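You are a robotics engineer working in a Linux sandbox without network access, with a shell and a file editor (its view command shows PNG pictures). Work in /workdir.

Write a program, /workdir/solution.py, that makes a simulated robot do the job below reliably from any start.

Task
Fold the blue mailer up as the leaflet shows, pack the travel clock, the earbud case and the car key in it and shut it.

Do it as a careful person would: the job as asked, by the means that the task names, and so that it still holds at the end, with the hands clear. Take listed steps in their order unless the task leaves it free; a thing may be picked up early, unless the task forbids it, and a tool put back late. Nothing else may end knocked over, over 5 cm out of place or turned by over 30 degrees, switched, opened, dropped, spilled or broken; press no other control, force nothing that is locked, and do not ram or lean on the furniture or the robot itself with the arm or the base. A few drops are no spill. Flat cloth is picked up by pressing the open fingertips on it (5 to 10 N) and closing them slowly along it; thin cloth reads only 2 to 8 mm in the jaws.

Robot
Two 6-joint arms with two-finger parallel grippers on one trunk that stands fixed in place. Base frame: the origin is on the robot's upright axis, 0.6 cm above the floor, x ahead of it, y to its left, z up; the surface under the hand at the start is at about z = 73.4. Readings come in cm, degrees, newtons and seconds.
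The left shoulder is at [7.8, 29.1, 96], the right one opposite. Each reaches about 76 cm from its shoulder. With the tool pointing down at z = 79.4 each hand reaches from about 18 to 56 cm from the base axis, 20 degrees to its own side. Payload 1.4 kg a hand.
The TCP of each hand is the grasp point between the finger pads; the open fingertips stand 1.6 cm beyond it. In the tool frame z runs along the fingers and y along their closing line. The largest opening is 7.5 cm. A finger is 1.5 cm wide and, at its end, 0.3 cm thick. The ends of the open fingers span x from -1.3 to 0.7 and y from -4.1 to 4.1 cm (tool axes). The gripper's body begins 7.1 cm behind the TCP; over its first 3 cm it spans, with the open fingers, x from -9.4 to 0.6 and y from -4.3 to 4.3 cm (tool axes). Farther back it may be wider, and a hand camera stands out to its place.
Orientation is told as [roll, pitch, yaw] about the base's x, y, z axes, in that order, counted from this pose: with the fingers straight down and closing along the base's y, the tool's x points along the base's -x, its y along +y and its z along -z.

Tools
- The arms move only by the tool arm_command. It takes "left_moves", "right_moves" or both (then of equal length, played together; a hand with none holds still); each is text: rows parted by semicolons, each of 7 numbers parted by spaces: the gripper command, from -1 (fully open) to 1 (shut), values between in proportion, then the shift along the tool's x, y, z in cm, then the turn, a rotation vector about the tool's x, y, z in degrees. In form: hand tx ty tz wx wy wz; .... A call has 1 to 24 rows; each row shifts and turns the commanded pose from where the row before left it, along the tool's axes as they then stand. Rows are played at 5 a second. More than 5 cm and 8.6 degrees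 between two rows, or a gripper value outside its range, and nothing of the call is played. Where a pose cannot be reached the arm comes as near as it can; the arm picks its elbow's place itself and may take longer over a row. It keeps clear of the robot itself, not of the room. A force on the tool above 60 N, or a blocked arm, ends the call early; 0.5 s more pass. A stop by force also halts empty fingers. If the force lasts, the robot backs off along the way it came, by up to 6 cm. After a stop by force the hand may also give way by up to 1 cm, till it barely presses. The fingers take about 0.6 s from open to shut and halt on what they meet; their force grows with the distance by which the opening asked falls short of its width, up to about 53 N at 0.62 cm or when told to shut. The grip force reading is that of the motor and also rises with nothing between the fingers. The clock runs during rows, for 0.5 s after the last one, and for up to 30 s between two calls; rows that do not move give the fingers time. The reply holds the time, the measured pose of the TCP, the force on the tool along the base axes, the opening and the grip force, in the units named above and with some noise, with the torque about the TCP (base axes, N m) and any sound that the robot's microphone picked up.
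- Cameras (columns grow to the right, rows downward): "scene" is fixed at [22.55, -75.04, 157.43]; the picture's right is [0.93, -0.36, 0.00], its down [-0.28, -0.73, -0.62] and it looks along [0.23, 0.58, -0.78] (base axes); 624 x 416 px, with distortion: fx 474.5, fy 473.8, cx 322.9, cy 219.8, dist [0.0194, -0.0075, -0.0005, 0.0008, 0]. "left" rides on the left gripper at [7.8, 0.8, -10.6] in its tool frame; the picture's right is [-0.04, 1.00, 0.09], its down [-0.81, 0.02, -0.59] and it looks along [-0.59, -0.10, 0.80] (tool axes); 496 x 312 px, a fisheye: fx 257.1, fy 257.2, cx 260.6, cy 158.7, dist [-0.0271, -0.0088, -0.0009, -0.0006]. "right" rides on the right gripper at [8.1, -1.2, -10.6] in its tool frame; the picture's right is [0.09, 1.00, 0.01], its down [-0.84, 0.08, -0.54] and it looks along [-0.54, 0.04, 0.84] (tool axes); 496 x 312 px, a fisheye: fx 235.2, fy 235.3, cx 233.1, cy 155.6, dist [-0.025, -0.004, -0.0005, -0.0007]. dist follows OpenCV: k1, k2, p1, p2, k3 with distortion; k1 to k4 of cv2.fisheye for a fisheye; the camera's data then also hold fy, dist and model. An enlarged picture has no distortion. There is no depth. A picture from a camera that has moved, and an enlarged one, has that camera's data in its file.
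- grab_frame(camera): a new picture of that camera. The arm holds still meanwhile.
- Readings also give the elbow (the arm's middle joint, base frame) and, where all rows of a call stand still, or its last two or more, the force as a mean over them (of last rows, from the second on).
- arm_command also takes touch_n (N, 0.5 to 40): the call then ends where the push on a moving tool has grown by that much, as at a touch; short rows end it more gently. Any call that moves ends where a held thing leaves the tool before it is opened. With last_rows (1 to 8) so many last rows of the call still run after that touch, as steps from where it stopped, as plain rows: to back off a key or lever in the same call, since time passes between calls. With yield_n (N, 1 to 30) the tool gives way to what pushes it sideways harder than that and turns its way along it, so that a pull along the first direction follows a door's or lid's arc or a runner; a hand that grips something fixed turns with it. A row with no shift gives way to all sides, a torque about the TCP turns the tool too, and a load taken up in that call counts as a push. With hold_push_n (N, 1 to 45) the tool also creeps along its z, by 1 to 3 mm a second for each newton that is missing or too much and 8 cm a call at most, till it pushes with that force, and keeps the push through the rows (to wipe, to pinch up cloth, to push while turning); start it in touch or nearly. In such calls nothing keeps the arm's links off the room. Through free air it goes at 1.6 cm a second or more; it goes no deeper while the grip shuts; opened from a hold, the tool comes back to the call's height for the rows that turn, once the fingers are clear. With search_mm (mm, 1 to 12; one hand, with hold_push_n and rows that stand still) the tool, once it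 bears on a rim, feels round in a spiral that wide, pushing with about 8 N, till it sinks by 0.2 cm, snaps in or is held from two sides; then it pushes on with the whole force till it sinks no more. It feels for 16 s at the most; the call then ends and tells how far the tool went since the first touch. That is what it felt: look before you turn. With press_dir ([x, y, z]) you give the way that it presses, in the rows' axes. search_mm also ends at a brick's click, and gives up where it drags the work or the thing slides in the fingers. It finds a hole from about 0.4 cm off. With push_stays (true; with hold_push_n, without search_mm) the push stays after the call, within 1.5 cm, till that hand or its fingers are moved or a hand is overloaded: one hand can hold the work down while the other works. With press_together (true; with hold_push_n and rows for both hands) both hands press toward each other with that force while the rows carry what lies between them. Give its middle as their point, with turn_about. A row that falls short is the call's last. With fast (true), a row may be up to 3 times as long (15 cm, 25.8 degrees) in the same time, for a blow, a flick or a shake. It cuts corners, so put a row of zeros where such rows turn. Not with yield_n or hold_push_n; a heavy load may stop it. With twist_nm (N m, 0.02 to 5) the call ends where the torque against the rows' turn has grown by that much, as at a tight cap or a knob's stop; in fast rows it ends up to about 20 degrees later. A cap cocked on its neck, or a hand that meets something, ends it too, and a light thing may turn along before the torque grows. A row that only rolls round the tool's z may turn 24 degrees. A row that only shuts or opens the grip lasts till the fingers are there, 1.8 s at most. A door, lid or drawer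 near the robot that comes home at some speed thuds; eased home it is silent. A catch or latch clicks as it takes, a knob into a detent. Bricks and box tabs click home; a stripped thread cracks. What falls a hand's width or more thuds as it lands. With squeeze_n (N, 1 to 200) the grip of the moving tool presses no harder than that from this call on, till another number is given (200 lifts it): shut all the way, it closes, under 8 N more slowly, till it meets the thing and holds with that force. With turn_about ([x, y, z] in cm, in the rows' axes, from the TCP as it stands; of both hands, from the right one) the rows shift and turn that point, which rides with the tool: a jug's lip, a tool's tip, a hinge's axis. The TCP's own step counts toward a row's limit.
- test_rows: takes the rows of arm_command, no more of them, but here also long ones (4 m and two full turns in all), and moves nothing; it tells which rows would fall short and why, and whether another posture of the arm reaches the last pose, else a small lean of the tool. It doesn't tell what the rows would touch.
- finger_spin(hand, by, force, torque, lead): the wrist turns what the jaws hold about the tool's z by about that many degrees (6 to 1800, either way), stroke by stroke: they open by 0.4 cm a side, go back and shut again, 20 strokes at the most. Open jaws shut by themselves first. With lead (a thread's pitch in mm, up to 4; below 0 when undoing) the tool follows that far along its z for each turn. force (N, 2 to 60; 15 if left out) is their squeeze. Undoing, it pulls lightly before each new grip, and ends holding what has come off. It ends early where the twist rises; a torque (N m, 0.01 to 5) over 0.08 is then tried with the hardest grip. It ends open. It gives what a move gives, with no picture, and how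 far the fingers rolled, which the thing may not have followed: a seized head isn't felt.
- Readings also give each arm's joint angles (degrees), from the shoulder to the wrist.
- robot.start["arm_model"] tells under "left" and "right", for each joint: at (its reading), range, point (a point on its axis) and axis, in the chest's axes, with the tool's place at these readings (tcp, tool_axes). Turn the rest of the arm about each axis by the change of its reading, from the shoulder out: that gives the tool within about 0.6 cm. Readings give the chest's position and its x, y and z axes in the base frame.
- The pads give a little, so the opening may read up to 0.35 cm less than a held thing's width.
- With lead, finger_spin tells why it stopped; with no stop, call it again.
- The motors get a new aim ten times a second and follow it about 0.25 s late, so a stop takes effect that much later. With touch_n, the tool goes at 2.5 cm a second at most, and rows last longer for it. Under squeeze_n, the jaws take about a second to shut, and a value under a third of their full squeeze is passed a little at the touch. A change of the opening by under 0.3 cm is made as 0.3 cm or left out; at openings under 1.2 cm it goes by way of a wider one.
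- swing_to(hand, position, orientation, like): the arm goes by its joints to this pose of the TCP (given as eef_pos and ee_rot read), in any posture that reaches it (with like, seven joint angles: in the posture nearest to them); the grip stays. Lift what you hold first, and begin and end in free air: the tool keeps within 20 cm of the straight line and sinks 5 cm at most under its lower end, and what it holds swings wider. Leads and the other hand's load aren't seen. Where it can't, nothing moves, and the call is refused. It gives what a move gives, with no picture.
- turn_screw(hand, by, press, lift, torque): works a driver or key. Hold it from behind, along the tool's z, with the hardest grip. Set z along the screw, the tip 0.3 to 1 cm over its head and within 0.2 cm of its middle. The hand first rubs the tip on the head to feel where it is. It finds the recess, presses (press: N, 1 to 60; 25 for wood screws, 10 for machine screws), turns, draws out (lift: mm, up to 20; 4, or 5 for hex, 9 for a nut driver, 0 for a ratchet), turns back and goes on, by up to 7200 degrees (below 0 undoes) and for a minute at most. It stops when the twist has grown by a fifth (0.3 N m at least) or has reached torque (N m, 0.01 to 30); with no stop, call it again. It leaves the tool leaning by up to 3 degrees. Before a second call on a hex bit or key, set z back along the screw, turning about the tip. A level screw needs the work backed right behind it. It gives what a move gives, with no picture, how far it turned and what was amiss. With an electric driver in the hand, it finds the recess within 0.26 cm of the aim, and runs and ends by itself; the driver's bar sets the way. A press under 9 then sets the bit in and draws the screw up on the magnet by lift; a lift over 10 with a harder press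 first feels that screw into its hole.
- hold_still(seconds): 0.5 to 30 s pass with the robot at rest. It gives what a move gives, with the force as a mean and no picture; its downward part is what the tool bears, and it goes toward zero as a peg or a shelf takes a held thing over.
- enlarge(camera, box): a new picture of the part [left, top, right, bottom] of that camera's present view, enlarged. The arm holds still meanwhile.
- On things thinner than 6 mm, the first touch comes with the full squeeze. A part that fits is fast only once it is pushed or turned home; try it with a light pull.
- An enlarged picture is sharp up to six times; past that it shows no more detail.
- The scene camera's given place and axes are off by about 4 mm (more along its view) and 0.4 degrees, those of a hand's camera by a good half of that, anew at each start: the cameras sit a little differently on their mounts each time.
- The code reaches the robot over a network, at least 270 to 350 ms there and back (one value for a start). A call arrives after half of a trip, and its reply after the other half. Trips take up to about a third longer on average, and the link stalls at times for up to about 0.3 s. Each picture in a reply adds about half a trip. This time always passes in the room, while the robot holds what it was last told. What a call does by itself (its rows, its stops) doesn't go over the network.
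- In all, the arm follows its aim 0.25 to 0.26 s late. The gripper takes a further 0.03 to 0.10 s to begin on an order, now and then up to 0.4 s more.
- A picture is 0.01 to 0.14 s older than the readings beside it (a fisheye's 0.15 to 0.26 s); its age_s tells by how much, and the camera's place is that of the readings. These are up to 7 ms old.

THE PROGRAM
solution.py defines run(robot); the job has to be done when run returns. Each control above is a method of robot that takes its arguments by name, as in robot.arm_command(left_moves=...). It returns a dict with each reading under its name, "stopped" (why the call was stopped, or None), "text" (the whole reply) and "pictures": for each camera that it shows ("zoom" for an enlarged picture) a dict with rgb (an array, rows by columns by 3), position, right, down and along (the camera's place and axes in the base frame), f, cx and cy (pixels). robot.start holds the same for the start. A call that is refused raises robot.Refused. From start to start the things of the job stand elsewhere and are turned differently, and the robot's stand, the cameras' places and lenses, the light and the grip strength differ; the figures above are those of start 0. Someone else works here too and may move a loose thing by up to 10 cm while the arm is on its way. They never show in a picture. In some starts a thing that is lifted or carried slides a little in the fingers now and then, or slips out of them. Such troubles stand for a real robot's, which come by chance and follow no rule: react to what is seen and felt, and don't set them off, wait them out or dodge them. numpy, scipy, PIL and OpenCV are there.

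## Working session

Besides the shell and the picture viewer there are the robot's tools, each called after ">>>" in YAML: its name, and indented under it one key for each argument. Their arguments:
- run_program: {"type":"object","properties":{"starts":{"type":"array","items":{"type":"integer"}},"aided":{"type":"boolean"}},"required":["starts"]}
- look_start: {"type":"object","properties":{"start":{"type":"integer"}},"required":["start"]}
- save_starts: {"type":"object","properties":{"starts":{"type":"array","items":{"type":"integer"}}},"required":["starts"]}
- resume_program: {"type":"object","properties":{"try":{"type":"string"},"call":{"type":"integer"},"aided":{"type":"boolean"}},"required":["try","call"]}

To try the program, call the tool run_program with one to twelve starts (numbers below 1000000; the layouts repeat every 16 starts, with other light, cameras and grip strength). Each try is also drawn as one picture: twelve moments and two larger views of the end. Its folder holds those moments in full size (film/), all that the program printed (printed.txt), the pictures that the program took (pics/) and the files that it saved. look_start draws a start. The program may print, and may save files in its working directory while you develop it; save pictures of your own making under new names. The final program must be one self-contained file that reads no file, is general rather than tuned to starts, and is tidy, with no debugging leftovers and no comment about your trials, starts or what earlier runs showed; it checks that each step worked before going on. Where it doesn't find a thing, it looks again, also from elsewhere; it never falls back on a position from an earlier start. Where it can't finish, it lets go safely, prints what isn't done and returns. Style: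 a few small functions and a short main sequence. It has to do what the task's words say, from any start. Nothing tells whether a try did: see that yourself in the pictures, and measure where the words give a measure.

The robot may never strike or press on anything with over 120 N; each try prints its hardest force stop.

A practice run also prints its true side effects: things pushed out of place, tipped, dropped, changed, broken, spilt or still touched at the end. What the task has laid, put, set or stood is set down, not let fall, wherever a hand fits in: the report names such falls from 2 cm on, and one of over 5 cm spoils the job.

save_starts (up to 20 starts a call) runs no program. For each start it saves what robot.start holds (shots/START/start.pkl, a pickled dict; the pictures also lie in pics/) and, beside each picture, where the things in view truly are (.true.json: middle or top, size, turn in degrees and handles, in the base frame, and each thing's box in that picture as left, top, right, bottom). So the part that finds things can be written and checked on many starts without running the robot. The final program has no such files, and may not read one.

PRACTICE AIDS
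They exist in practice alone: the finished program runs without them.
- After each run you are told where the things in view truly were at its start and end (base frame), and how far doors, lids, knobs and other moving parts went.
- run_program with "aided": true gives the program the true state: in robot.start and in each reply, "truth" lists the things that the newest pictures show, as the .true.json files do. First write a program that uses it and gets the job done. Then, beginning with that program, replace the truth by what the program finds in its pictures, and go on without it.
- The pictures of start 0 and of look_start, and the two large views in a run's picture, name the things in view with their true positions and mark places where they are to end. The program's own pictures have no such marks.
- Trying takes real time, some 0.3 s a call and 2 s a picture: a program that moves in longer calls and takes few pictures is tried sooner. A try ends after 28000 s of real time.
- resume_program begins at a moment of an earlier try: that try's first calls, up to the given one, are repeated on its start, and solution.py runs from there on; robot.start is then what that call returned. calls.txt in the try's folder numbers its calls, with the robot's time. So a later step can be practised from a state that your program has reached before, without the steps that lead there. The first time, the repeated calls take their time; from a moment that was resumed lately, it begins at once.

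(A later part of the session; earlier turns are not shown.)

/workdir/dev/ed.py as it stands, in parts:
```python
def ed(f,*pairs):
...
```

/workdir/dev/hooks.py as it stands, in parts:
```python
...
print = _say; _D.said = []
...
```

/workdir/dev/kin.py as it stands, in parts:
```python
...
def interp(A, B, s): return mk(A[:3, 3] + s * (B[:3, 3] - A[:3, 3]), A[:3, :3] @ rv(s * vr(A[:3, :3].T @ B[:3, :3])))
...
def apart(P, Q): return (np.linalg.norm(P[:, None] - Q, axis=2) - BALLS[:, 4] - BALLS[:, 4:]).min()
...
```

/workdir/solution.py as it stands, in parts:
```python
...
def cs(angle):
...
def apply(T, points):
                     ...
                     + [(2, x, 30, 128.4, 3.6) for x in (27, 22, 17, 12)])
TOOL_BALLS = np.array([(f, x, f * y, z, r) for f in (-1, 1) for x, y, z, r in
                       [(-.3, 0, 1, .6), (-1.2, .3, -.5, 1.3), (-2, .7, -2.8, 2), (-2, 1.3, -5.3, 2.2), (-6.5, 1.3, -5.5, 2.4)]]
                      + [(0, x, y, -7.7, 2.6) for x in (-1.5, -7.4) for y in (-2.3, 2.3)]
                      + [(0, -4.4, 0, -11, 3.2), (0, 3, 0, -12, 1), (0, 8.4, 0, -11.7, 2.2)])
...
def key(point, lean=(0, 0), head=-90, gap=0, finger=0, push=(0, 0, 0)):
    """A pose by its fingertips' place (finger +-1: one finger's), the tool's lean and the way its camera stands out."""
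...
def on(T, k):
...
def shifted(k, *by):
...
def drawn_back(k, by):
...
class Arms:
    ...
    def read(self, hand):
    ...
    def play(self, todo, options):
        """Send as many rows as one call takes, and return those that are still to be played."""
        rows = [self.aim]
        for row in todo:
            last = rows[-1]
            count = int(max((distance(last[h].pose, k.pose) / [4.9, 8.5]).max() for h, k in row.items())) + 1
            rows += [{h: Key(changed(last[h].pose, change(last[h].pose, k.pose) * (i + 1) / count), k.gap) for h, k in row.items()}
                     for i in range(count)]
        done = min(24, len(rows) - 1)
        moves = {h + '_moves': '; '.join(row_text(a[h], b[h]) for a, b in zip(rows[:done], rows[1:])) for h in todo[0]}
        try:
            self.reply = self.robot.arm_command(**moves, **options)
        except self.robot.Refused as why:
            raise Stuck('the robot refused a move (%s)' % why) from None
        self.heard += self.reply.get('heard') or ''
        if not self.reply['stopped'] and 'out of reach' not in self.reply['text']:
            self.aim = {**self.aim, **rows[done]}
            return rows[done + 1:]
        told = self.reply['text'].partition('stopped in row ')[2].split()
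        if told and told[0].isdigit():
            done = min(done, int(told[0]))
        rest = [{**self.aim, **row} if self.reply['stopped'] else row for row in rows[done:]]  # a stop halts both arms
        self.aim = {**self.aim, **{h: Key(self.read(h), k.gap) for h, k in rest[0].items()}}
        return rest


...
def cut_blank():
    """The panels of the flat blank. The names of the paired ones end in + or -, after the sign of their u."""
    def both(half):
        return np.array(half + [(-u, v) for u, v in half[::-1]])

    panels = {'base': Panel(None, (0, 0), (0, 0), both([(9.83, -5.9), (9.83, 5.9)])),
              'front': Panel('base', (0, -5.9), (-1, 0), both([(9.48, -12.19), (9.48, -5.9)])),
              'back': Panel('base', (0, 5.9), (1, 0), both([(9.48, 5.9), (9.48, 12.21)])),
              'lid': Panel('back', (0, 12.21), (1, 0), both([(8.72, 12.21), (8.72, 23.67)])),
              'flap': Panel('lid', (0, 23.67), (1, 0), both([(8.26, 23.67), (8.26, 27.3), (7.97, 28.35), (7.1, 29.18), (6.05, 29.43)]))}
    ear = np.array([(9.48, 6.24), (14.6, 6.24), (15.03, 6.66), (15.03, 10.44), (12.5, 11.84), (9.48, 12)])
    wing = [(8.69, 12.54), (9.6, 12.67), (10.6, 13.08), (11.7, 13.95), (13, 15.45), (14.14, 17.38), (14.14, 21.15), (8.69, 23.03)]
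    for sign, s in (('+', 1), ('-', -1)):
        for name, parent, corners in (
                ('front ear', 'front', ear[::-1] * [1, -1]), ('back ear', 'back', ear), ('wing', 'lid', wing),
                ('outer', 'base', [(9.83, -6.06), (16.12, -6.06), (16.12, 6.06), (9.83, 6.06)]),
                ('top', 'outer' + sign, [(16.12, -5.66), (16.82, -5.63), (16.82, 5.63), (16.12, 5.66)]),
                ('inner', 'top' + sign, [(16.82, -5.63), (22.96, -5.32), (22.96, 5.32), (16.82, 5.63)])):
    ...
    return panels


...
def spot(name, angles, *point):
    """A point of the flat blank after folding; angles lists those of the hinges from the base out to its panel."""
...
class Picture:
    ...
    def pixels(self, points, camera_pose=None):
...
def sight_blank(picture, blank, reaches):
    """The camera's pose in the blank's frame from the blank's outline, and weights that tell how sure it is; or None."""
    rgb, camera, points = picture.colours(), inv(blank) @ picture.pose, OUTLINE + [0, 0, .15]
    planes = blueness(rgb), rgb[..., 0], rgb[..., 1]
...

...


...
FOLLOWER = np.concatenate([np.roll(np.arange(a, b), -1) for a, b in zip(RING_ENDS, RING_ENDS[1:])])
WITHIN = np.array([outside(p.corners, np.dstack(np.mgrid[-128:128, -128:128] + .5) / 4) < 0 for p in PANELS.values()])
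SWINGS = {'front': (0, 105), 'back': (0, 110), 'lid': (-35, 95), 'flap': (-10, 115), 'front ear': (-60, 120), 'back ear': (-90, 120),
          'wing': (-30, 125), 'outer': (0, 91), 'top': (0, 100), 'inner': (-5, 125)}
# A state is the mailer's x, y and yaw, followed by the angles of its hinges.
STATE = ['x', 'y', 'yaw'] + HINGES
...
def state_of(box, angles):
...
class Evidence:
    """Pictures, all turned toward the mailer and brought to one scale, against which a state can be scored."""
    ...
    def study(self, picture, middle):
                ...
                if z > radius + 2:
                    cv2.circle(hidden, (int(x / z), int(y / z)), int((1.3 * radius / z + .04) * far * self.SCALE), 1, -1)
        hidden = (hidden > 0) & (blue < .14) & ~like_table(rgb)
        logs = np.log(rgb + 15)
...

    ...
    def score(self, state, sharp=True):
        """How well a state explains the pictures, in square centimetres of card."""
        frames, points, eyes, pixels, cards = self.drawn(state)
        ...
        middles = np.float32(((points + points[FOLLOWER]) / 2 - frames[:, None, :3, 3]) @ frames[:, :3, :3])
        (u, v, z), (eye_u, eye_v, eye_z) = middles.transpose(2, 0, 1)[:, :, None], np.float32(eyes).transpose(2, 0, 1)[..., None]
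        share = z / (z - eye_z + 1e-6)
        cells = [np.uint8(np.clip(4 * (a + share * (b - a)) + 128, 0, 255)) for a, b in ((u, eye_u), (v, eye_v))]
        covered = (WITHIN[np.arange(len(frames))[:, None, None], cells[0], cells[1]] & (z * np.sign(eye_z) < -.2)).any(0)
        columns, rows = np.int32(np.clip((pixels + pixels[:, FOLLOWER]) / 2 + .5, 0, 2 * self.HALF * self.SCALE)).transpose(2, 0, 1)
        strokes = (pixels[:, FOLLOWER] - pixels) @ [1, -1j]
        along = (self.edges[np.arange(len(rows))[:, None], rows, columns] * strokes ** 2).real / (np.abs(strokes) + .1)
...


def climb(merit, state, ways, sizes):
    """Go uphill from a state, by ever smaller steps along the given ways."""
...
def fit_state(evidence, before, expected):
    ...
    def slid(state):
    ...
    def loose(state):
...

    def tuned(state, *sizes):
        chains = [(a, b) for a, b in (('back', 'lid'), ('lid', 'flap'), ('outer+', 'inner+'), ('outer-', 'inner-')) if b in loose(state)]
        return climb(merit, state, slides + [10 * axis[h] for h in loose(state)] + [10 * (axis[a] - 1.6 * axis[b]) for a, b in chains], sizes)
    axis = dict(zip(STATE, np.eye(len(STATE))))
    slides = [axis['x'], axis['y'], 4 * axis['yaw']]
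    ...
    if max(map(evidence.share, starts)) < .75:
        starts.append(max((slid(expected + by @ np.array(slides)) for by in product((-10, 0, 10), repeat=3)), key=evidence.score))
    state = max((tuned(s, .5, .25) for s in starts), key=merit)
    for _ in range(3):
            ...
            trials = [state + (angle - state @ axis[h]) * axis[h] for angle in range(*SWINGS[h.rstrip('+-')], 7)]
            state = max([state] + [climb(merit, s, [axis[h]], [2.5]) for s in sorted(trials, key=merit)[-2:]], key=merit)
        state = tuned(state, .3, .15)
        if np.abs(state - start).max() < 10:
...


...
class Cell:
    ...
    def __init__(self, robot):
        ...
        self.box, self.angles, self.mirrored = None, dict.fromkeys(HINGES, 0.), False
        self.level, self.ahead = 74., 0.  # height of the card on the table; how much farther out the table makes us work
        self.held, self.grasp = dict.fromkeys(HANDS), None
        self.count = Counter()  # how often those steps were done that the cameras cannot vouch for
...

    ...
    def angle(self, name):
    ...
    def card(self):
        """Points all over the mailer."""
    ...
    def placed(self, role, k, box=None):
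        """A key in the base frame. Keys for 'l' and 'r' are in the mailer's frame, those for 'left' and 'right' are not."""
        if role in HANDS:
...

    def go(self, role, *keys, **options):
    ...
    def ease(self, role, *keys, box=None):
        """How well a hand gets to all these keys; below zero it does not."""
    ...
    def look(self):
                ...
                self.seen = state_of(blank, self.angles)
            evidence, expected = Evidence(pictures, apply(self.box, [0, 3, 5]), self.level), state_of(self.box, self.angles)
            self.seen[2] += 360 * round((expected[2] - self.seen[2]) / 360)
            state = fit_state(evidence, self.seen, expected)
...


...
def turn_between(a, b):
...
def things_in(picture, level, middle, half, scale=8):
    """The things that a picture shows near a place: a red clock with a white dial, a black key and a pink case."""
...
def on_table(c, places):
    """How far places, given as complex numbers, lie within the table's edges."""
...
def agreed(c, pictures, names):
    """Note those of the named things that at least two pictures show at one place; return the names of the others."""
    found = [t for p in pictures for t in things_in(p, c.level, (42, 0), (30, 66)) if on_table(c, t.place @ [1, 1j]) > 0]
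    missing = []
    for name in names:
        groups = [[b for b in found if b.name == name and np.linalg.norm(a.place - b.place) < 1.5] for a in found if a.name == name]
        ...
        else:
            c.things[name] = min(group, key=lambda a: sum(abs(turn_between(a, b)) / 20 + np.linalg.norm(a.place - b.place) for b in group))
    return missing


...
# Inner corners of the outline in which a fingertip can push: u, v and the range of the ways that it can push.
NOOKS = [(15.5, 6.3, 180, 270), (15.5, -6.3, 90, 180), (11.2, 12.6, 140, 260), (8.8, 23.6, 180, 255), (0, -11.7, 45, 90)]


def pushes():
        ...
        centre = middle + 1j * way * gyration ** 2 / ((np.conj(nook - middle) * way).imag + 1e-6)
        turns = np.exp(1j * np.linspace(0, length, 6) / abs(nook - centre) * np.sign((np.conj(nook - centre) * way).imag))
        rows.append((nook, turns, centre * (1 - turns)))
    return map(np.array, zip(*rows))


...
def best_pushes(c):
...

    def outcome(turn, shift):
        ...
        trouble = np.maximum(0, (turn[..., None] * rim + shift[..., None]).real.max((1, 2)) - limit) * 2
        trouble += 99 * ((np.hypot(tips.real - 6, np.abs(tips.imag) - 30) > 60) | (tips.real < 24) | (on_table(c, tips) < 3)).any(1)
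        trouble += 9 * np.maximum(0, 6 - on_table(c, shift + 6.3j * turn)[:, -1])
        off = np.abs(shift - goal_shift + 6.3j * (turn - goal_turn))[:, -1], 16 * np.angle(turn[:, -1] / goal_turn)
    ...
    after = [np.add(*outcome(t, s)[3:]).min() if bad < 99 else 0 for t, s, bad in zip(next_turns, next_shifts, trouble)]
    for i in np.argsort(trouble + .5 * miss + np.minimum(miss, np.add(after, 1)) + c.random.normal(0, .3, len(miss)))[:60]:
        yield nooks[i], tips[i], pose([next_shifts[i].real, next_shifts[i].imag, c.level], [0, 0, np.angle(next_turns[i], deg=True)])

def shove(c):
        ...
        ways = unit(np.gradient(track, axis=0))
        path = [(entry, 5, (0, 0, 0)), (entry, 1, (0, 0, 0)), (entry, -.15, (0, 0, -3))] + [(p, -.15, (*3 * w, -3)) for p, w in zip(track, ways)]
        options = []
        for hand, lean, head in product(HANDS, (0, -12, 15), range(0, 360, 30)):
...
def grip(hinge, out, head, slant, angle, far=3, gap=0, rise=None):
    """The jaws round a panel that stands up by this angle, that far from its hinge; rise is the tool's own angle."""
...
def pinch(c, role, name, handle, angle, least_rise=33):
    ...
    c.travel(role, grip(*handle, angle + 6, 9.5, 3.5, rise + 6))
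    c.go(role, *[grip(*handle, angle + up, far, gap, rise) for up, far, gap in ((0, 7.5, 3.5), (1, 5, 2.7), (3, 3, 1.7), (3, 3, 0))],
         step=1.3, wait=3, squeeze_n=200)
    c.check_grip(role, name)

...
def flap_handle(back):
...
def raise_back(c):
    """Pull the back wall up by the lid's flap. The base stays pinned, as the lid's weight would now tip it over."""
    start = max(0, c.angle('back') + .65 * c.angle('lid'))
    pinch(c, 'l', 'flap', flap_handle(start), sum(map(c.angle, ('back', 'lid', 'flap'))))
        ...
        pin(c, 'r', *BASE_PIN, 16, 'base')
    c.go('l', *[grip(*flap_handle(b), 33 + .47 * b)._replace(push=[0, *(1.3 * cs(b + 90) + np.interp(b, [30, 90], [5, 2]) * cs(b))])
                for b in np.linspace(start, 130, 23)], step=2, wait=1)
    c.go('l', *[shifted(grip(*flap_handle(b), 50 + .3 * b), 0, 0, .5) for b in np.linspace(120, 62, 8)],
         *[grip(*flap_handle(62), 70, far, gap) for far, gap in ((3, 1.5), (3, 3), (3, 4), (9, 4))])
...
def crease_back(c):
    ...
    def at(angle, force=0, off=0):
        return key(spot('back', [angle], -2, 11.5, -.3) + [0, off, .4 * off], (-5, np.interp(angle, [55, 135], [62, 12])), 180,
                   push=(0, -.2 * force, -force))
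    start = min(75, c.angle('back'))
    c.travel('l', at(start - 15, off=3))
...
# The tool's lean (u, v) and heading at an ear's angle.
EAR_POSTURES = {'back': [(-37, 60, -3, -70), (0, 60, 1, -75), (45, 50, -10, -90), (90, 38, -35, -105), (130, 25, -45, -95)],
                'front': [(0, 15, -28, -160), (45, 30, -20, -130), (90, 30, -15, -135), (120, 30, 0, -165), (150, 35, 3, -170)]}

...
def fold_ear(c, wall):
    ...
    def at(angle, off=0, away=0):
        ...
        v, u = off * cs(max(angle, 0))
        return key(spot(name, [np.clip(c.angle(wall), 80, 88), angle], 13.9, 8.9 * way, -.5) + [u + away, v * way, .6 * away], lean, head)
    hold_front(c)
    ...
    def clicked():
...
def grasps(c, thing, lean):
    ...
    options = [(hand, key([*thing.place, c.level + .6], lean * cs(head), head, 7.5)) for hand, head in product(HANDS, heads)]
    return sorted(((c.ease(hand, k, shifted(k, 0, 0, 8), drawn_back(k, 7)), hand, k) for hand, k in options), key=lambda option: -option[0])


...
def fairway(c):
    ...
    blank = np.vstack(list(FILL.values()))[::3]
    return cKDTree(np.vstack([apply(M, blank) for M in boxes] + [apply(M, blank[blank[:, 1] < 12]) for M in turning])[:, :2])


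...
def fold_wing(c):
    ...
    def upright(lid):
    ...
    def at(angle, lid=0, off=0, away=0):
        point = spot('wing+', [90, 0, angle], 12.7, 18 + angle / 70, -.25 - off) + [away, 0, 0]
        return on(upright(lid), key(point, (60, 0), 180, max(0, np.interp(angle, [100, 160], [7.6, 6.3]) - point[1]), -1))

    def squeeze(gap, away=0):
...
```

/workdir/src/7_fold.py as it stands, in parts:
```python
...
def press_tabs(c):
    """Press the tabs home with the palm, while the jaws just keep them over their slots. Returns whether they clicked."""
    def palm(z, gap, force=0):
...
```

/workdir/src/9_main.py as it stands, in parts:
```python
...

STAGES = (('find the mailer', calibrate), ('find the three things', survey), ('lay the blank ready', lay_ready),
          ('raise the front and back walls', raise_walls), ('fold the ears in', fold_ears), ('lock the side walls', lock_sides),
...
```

```bash
cd /workdir/dev; python3 - <<'E'
from ed import *
ed('1_',"""TOOL_BALLS = np.array([(f, x, f * y, z, r) for f in (-1, 1) for x, y, z, r in
                       [(-.3, 0, 1, .6), (-1.2, .3, -.5, 1.3), (-2, .7, -2.8, 2), (-2, 1.3, -5.3, 2.2), (-6.5, 1.3, -5.5, 2.4)]]
""","""FINGER = [(-.3, 0, 1, .6), (-1.2, .3, -.5, 1.3), (-2, .7, -2.8, 2), (-2, 1.3, -5.3, 2.2), (-6.5, 1.3, -5.5, 2.4)]
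TOOL_BALLS = np.array([(f, x, f * y, z, r) for f in (-1, 1) for x, y, z, r in FINGER]
""","""k.gap) for h, k in row.items()}
                     for i in range(count)]""","""k.gap)
                      for h, k in row.items()} for i in range(count)]""")
ed('2_',"""(13, 15.45), (14.14, 17.38),""","""(13, 15.45),
            (14.14, 17.38),""")
ed('3_',"The camera's pose in the blank's frame from the blank's outline, and weights that tell how sure it is; or None.","The camera's pose in the blank's frame, from its outline, and weights that tell how sure that is; or None.")
ed('4_',"""'flap': (-10, 115), 'front ear': (-60, 120), 'back ear': (-90, 120),
          'wing': (-30, 125), 'outer'""","""'flap': (-10, 115), 'wing': (-30, 125),
          'front ear': (-60, 120), 'back ear': (-90, 120), 'outer'""",
"""                    cv2.circle(hidden, (int(x / z), int(y / z)), int((1.3 * radius / z + .04) * far * self.SCALE), 1, -1)
""","""                    size = int((1.3 * radius / z + .04) * far * self.SCALE)
                    cv2.circle(hidden, (int(x / z), int(y / z)), size, 1, -1)
""","""        (u, v, z), (eye_u, eye_v, eye_z) = middles.transpose(2, 0, 1)[:, :, None], np.float32(eyes).transpose(2, 0, 1)[..., None]
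""","""        u, v, z = middles.transpose(2, 0, 1)[:, :, None]
        eye_u, eye_v, eye_z = np.float32(eyes).transpose(2, 0, 1)[..., None]
""","""        covered = (WITHIN[np.arange(len(frames))[:, None, None], cells[0], cells[1]] & (z * np.sign(eye_z) < -.2)).any(0)
        columns, rows = np.int32(np.clip((pixels + pixels[:, FOLLOWER]) / 2 + .5, 0, 2 * self.HALF * self.SCALE)).transpose(2, 0, 1)
""","""        pierced = WITHIN[np.arange(len(frames))[:, None, None], cells[0], cells[1]]
        covered = (pierced & (z * np.sign(eye_z) < -.2)).any(0)
        halfway = np.clip((pixels + pixels[:, FOLLOWER]) / 2 + .5, 0, 2 * self.HALF * self.SCALE)
        columns, rows = np.int32(halfway).transpose(2, 0, 1)
""","How well a state explains the pictures, in square centimetres of card.","How well a state explains the pictures: the blue in its silhouettes and, if sharp, the edges on its rims.",
"""        chains = [(a, b) for a, b in (('back', 'lid'), ('lid', 'flap'), ('outer+', 'inner+'), ('outer-', 'inner-')) if b in loose(state)]
        return climb(merit, state, slides + [10 * axis[h] for h in loose(state)] + [10 * (axis[a] - 1.6 * axis[b]) for a, b in chains], sizes)
""","""        singles = [10 * axis[h] for h in loose(state)]
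        pairs = [10 * (axis[a] - 1.6 * axis[b]) for a, b in CHAINS if b in loose(state)]
        return climb(merit, state, slides + singles + pairs, sizes)
""","# A state is the","CHAINS = (('back', 'lid'), ('lid', 'flap'), ('outer+', 'inner+'), ('outer-', 'inner-'))\n# A state is the",
"""        starts.append(max((slid(expected + by @ np.array(slides)) for by in product((-10, 0, 10), repeat=3)), key=evidence.score))
""","""        elsewhere = [slid(expected + by @ np.array(slides)) for by in product((-10, 0, 10), repeat=3)]
        starts.append(max(elsewhere, key=evidence.score))
""","""            state = max([state] + [climb(merit, s, [axis[h]], [2.5]) for s in sorted(trials, key=merit)[-2:]], key=merit)
""","""            trials = [climb(merit, s, [axis[h]], [2.5]) for s in sorted(trials, key=merit)[-2:]]
            state = max([state] + trials, key=merit)
""")
ed('5_',"""        self.level, self.ahead = 74., 0.  # height of the card on the table; how much farther out the table makes us work
""","""        self.level = 74.  # height of the card on the table; a first guess till it is measured
        self.ahead = 0.  # how much farther out the table's edge makes the arms work
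""","A key in the base frame. Keys for 'l' and 'r' are in the mailer's frame, those for 'left' and 'right' are not.","A key in the base frame. Keys for 'l' and 'r' come in the mailer's frame, unlike 'left' and 'right'.",
"""            evidence, expected = Evidence(pictures, apply(self.box, [0, 3, 5]), self.level), state_of(self.box, self.angles)
""","""            evidence = Evidence(pictures, apply(self.box, [0, 3, 5]), self.level)
            expected = state_of(self.box, self.angles)
""")
ed('6_',"""            c.things[name] = min(group, key=lambda a: sum(abs(turn_between(a, b)) / 20 + np.linalg.norm(a.place - b.place) for b in group))
""","""            c.things[name] = min(group, key=lambda a: sum(apart(a, b) for b in group))
""","""    found = [t for p in pictures for t in things_in(p, c.level, (42, 0), (30, 66)) if on_table(c, t.place @ [1, 1j]) > 0]
    missing = []
""","""    def apart(a, b):
        return abs(turn_between(a, b)) / 20 + np.linalg.norm(a.place - b.place)
    found = [t for p in pictures for t in things_in(p, c.level, (42, 0), (30, 66))]
    found, missing = [t for t in found if on_table(c, t.place @ [1, 1j]) > 0], []
""")
ed('7_',"(11.2, 12.6, 140, 260), (8.8","(11.2, 12.6, 140, 260),\n         (8.8",
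"""        turns = np.exp(1j * np.linspace(0, length, 6) / abs(nook - centre) * np.sign((np.conj(nook - centre) * way).imag))
""","""        sense = np.sign((np.conj(nook - centre) * way).imag)
        turns = np.exp(1j * np.linspace(0, length, 6) / abs(nook - centre) * sense)
""","""        trouble += 99 * ((np.hypot(tips.real - 6, np.abs(tips.imag) - 30) > 60) | (tips.real < 24) | (on_table(c, tips) < 3)).any(1)
""","""        out_of_reach = (np.hypot(tips.real - 6, np.abs(tips.imag) - 30) > 60) | (tips.real < 24)
        trouble += 99 * (out_of_reach | (on_table(c, tips) < 3)).any(1)
""","""    for i in np.argsort(trouble + .5 * miss + np.minimum(miss, np.add(after, 1)) + c.random.normal(0, .3, len(miss)))[:60]:
""","""    cost = trouble + .5 * miss + np.minimum(miss, np.add(after, 1)) + c.random.normal(0, .3, len(miss))
    for i in np.argsort(cost)[:60]:
""","(entry, -.15, (0, 0, -3))] + [","(entry, -.15, (0, 0, -3))]\n        path += [",
"""    c.go(role, *[grip(*handle, angle + up, far, gap, rise) for up, far, gap in ((0, 7.5, 3.5), (1, 5, 2.7), (3, 3, 1.7), (3, 3, 0))],
         step=1.3, wait=3, squeeze_n=200)
""","""    closing = (0, 7.5, 3.5), (1, 5, 2.7), (3, 3, 1.7), (3, 3, 0)
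    c.go(role, *[grip(*handle, angle + up, far, gap, rise) for up, far, gap in closing],
         step=1.3, wait=3, squeeze_n=200)
""","""    c.go('l', *[grip(*flap_handle(b), 33 + .47 * b)._replace(push=[0, *(1.3 * cs(b + 90) + np.interp(b, [30, 90], [5, 2]) * cs(b))])
                for b in np.linspace(start, 130, 23)], step=2, wait=1)
""","""    c.go('l', *map(pulled, np.linspace(start, 130, 23)), step=2, wait=1)
""","""    start = max(0, c.angle('back') + .65""","""    def pulled(back):
        pull = 1.3 * cs(back + 90) + np.interp(back, [30, 90], [5, 2]) * cs(back)
        return grip(*flap_handle(back), 33 + .47 * back)._replace(push=[0, *pull])
    start = max(0, c.angle('back') + .65""","""        return key(spot('back', [angle], -2, 11.5, -.3) + [0, off, .4 * off], (-5, np.interp(angle, [55, 135], [62, 12])), 180,
                   push=(0, -.2 * force, -force))
""","""        point = spot('back', [angle], -2, 11.5, -.3) + [0, off, .4 * off]
        return key(point, (-5, np.interp(angle, [55, 135], [62, 12])), 180, push=(0, -.2 * force, -force))
""","""EAR_POSTURES = {'back':""","""EAR_POSTURES = {
    'back':""","                'front': [(0, 15","    'front': [(0, 15",
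"""        return key(spot(name, [np.clip(c.angle(wall), 80, 88), angle], 13.9, 8.9 * way, -.5) + [u""","""        point = spot(name, [np.clip(c.angle(wall), 80, 88), angle], 13.9, 8.9 * way, -.5)
        return key(point + [u""")
ed('8_',"""    return cKDTree(np.vstack([apply(M, blank) for M in boxes] + [apply(M, blank[blank[:, 1] < 12]) for M in turning])[:, :2])
""","""    swept = [apply(M, blank) for M in boxes] + [apply(M, blank[blank[:, 1] < 12]) for M in turning]
    return cKDTree(np.vstack(swept)[:, :2])
""","""        return on(upright(lid), key(point, (60, 0), 180, max(0, np.interp(angle, [100, 160], [7.6, 6.3]) - point[1]), -1))
""","""        gap = max(0, np.interp(angle, [100, 160], [7.6, 6.3]) - point[1])
        return on(upright(lid), key(point, (60, 0), 180, gap, -1))
""","""    return sorted(((c.ease(hand, k, shifted(k, 0, 0, 8), drawn_back(k, 7)), hand, k) for hand, k in options), key=lambda option: -option[0])
""","""    return [(c.ease(hand, k, shifted(k, 0, 0, 8), drawn_back(k, 7)), hand, k) for hand, k in options]
""".replace('XX','')) if 0 else ed('8_',"""    return cKDTree(np.vstack([apply(M, blank) for M in boxes] + [apply(M, blank[blank[:, 1] < 12]) for M in turning])[:, :2])
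""","""    swept = [apply(M, blank) for M in boxes] + [apply(M, blank[blank[:, 1] < 12]) for M in turning]
    return cKDTree(np.vstack(swept)[:, :2])
""","""        return on(upright(lid), key(point, (60, 0), 180, max(0, np.interp(angle, [100, 160], [7.6, 6.3]) - point[1]), -1))
""","""        gap = max(0, np.interp(angle, [100, 160], [7.6, 6.3]) - point[1])
        return on(upright(lid), key(point, (60, 0), 180, gap, -1))
""")
ed('7_',"Press the tabs home with the palm, while the jaws just keep them over their slots. Returns whether they clicked.","Press the tabs home with the palm, the jaws just keeping them over their slots. Returns whether they clicked.")
s=open('/workdir/src/9_main.py').read(); a=s.index('STAGES = ('); b=s.index('\n\n\ndef run')
import re
open('/workdir/src/9_main.py','w').write(s[:a]+re.sub(r'\),\s+\(','),\n          (',s[a:b])+s[b:])
E
python3 wrap.py w | grep -E "^(DOC|LEFT)"; python3 build.py final; cat > chk.py <<'E'
import ast,re,builtins,dis,types
s=open('/workdir/solution.py').read(); g={}; co=compile(s,'s','exec'); exec(co,g)
def walk(co):
    for i in dis.get_instructions(co):
        if i.opname=='LOAD_GLOBAL' and i.argval not in g and not hasattr(builtins,i.argval): print('undefined',co.co_name,i.argval)
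    for k in co.co_consts:
        if isinstance(k,types.CodeType): walk(k)
walk(co)
for f in ast.walk(ast.parse(s)):
    if isinstance(f,ast.FunctionDef):
        N=[n for n in ast.walk(f) if isinstance(n,ast.Name)]
        un={n.id for n in N if isinstance(n.ctx,ast.Store)}|{a.arg for a in f.args.args}
        un-={n.id for n in N if isinstance(n.ctx,ast.Load)}|{'_','self'}
        if un: print('unused',f.name,un)
        if len(re.findall(r'\b%s\b'%f.name,s))<2: print('uncalled',f.name)
print(len(s.split('\n')),max(map(len,s.split('\n'))),'\n\n\n\n' in s)
E
python3 chk.py; cat dry2.py | head -30
```

```text
uncalled run
1799 120 False
"""kinematic dry run of the whole sequence: perfect arms, looks believe the expectations"""
from L import *
import util as U, traceback
def dry(i,stages=slice(2,None),err=None,verbose=False,jit=0):
    s=U.start(i); T=U.truth(i); worst={}; far={}
    class R:
        start=s
        def arm_command(_,**k):
            r=dict(c.arms.reply,text='',stopped=None,heard='click, click'); rows={h:[np.array(x.split(),float) for x in k[h+'_moves'].split(';')] for h in HANDS if h+'_moves' in k}
            f=[f.name for f in traceback.extract_stack() if f.filename.endswith(('7_fold.py','8_pack.py'))] or ['look']; tag=f[0]+('/t' if any(f.name=='travel' for f in traceback.extract_stack()) else '')
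            for j in range(len(list(rows.values())[0])):
                for h in rows:
                    v=rows[h][j]; assert np.linalg.norm(v[1:4])<5 and np.linalg.norm(v[4:])<8.6; P[h]=P[h]@pose(v[1:4],v[4:]); G[h]=3.75*(1-v[0])
                B=[balls(h,P[h],G[h]) for h in HANDS]; w=np.array([min(margin(h,P[h]) for h in rows),min(map(room_to_chest,B)),room_between(*B)]); worst[tag]=np.minimum(worst.get(tag,99),w); N[1]+=1
                for b in B:
                    x=b[:,0]-.73*(b[:,2]-c.level)+1.24*RADII-99*(abs(b[:,1])>38); far[tag]=max(far.get(tag,(0,)),(round(float(x.max()),1),int(b[x.argmax(),1])))
            for h in HANDS: r[h+'_eef_pos']=P[h][:3,3]; r[h+'_ee_rot']=Rotation.from_matrix((P[h]@DOWN)[:3,:3]).as_euler('xyz',degrees=True); r[h+'_finger_gap']=G[h]
            N[0]+=1; return r
    c=Cell(R()); P={h:c.arms.read(h) for h in HANDS}; G=dict.fromkeys(HANDS,7.5); N=[0,0]; rng=np.random.default_rng(i)
    if err:
        for h in HANDS: c.arms.error[h][:6]=rng.normal(0,err,6)*[.5,.7,.7,1.3,1,1]
    c.box=U.boxpose(T); c.level=c.box[2,3]; c.things={n:Thing(n,np.array(T[n]['centre'][:2]),T[n]['yaw']+90,SIZES[n][0]) for n in SIZES}
    e=33 if i%16 in(7,11) else 22; c.table=np.array([[e,-60],[80,-60],[80,50],[e,50.]]); c.ahead=max(0,e-30); log=[]
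    def look(*a,**k):
        for h in sorted(HANDS,key=lambda h:-c.arms.pose(h)[2,3]):
            if not c.held[h]: c.stand_by(h)
        if jit and not any(c.held.values()): c.box=c.box@pose([*rng.normal(0,jit*.3,2),0],[0,0,rng.normal(0,jit)])
        log.append((*c.box[:2,3].round(),round(yaw_of(c.box))))
    c.look=look
    def cg(role,what,*a): c.held[c.hand(role)]=what
```

```bash
cd /workdir && cp solution.py /tmp/sol_before.py && cd dev && python3 build.py final && python3 chk.py; cd .. && cmp solution.py /tmp/sol_before.py && wc -l solution.py && python3 -c "import ast;ast.parse(open('solution.py').read());print('ok')" && ls runs | tail -5
```

```text
uncalled run
1799 120 False
1798 solution.py
ok
097_start53
097_start54
097_start55
098_start46
099_start46
```

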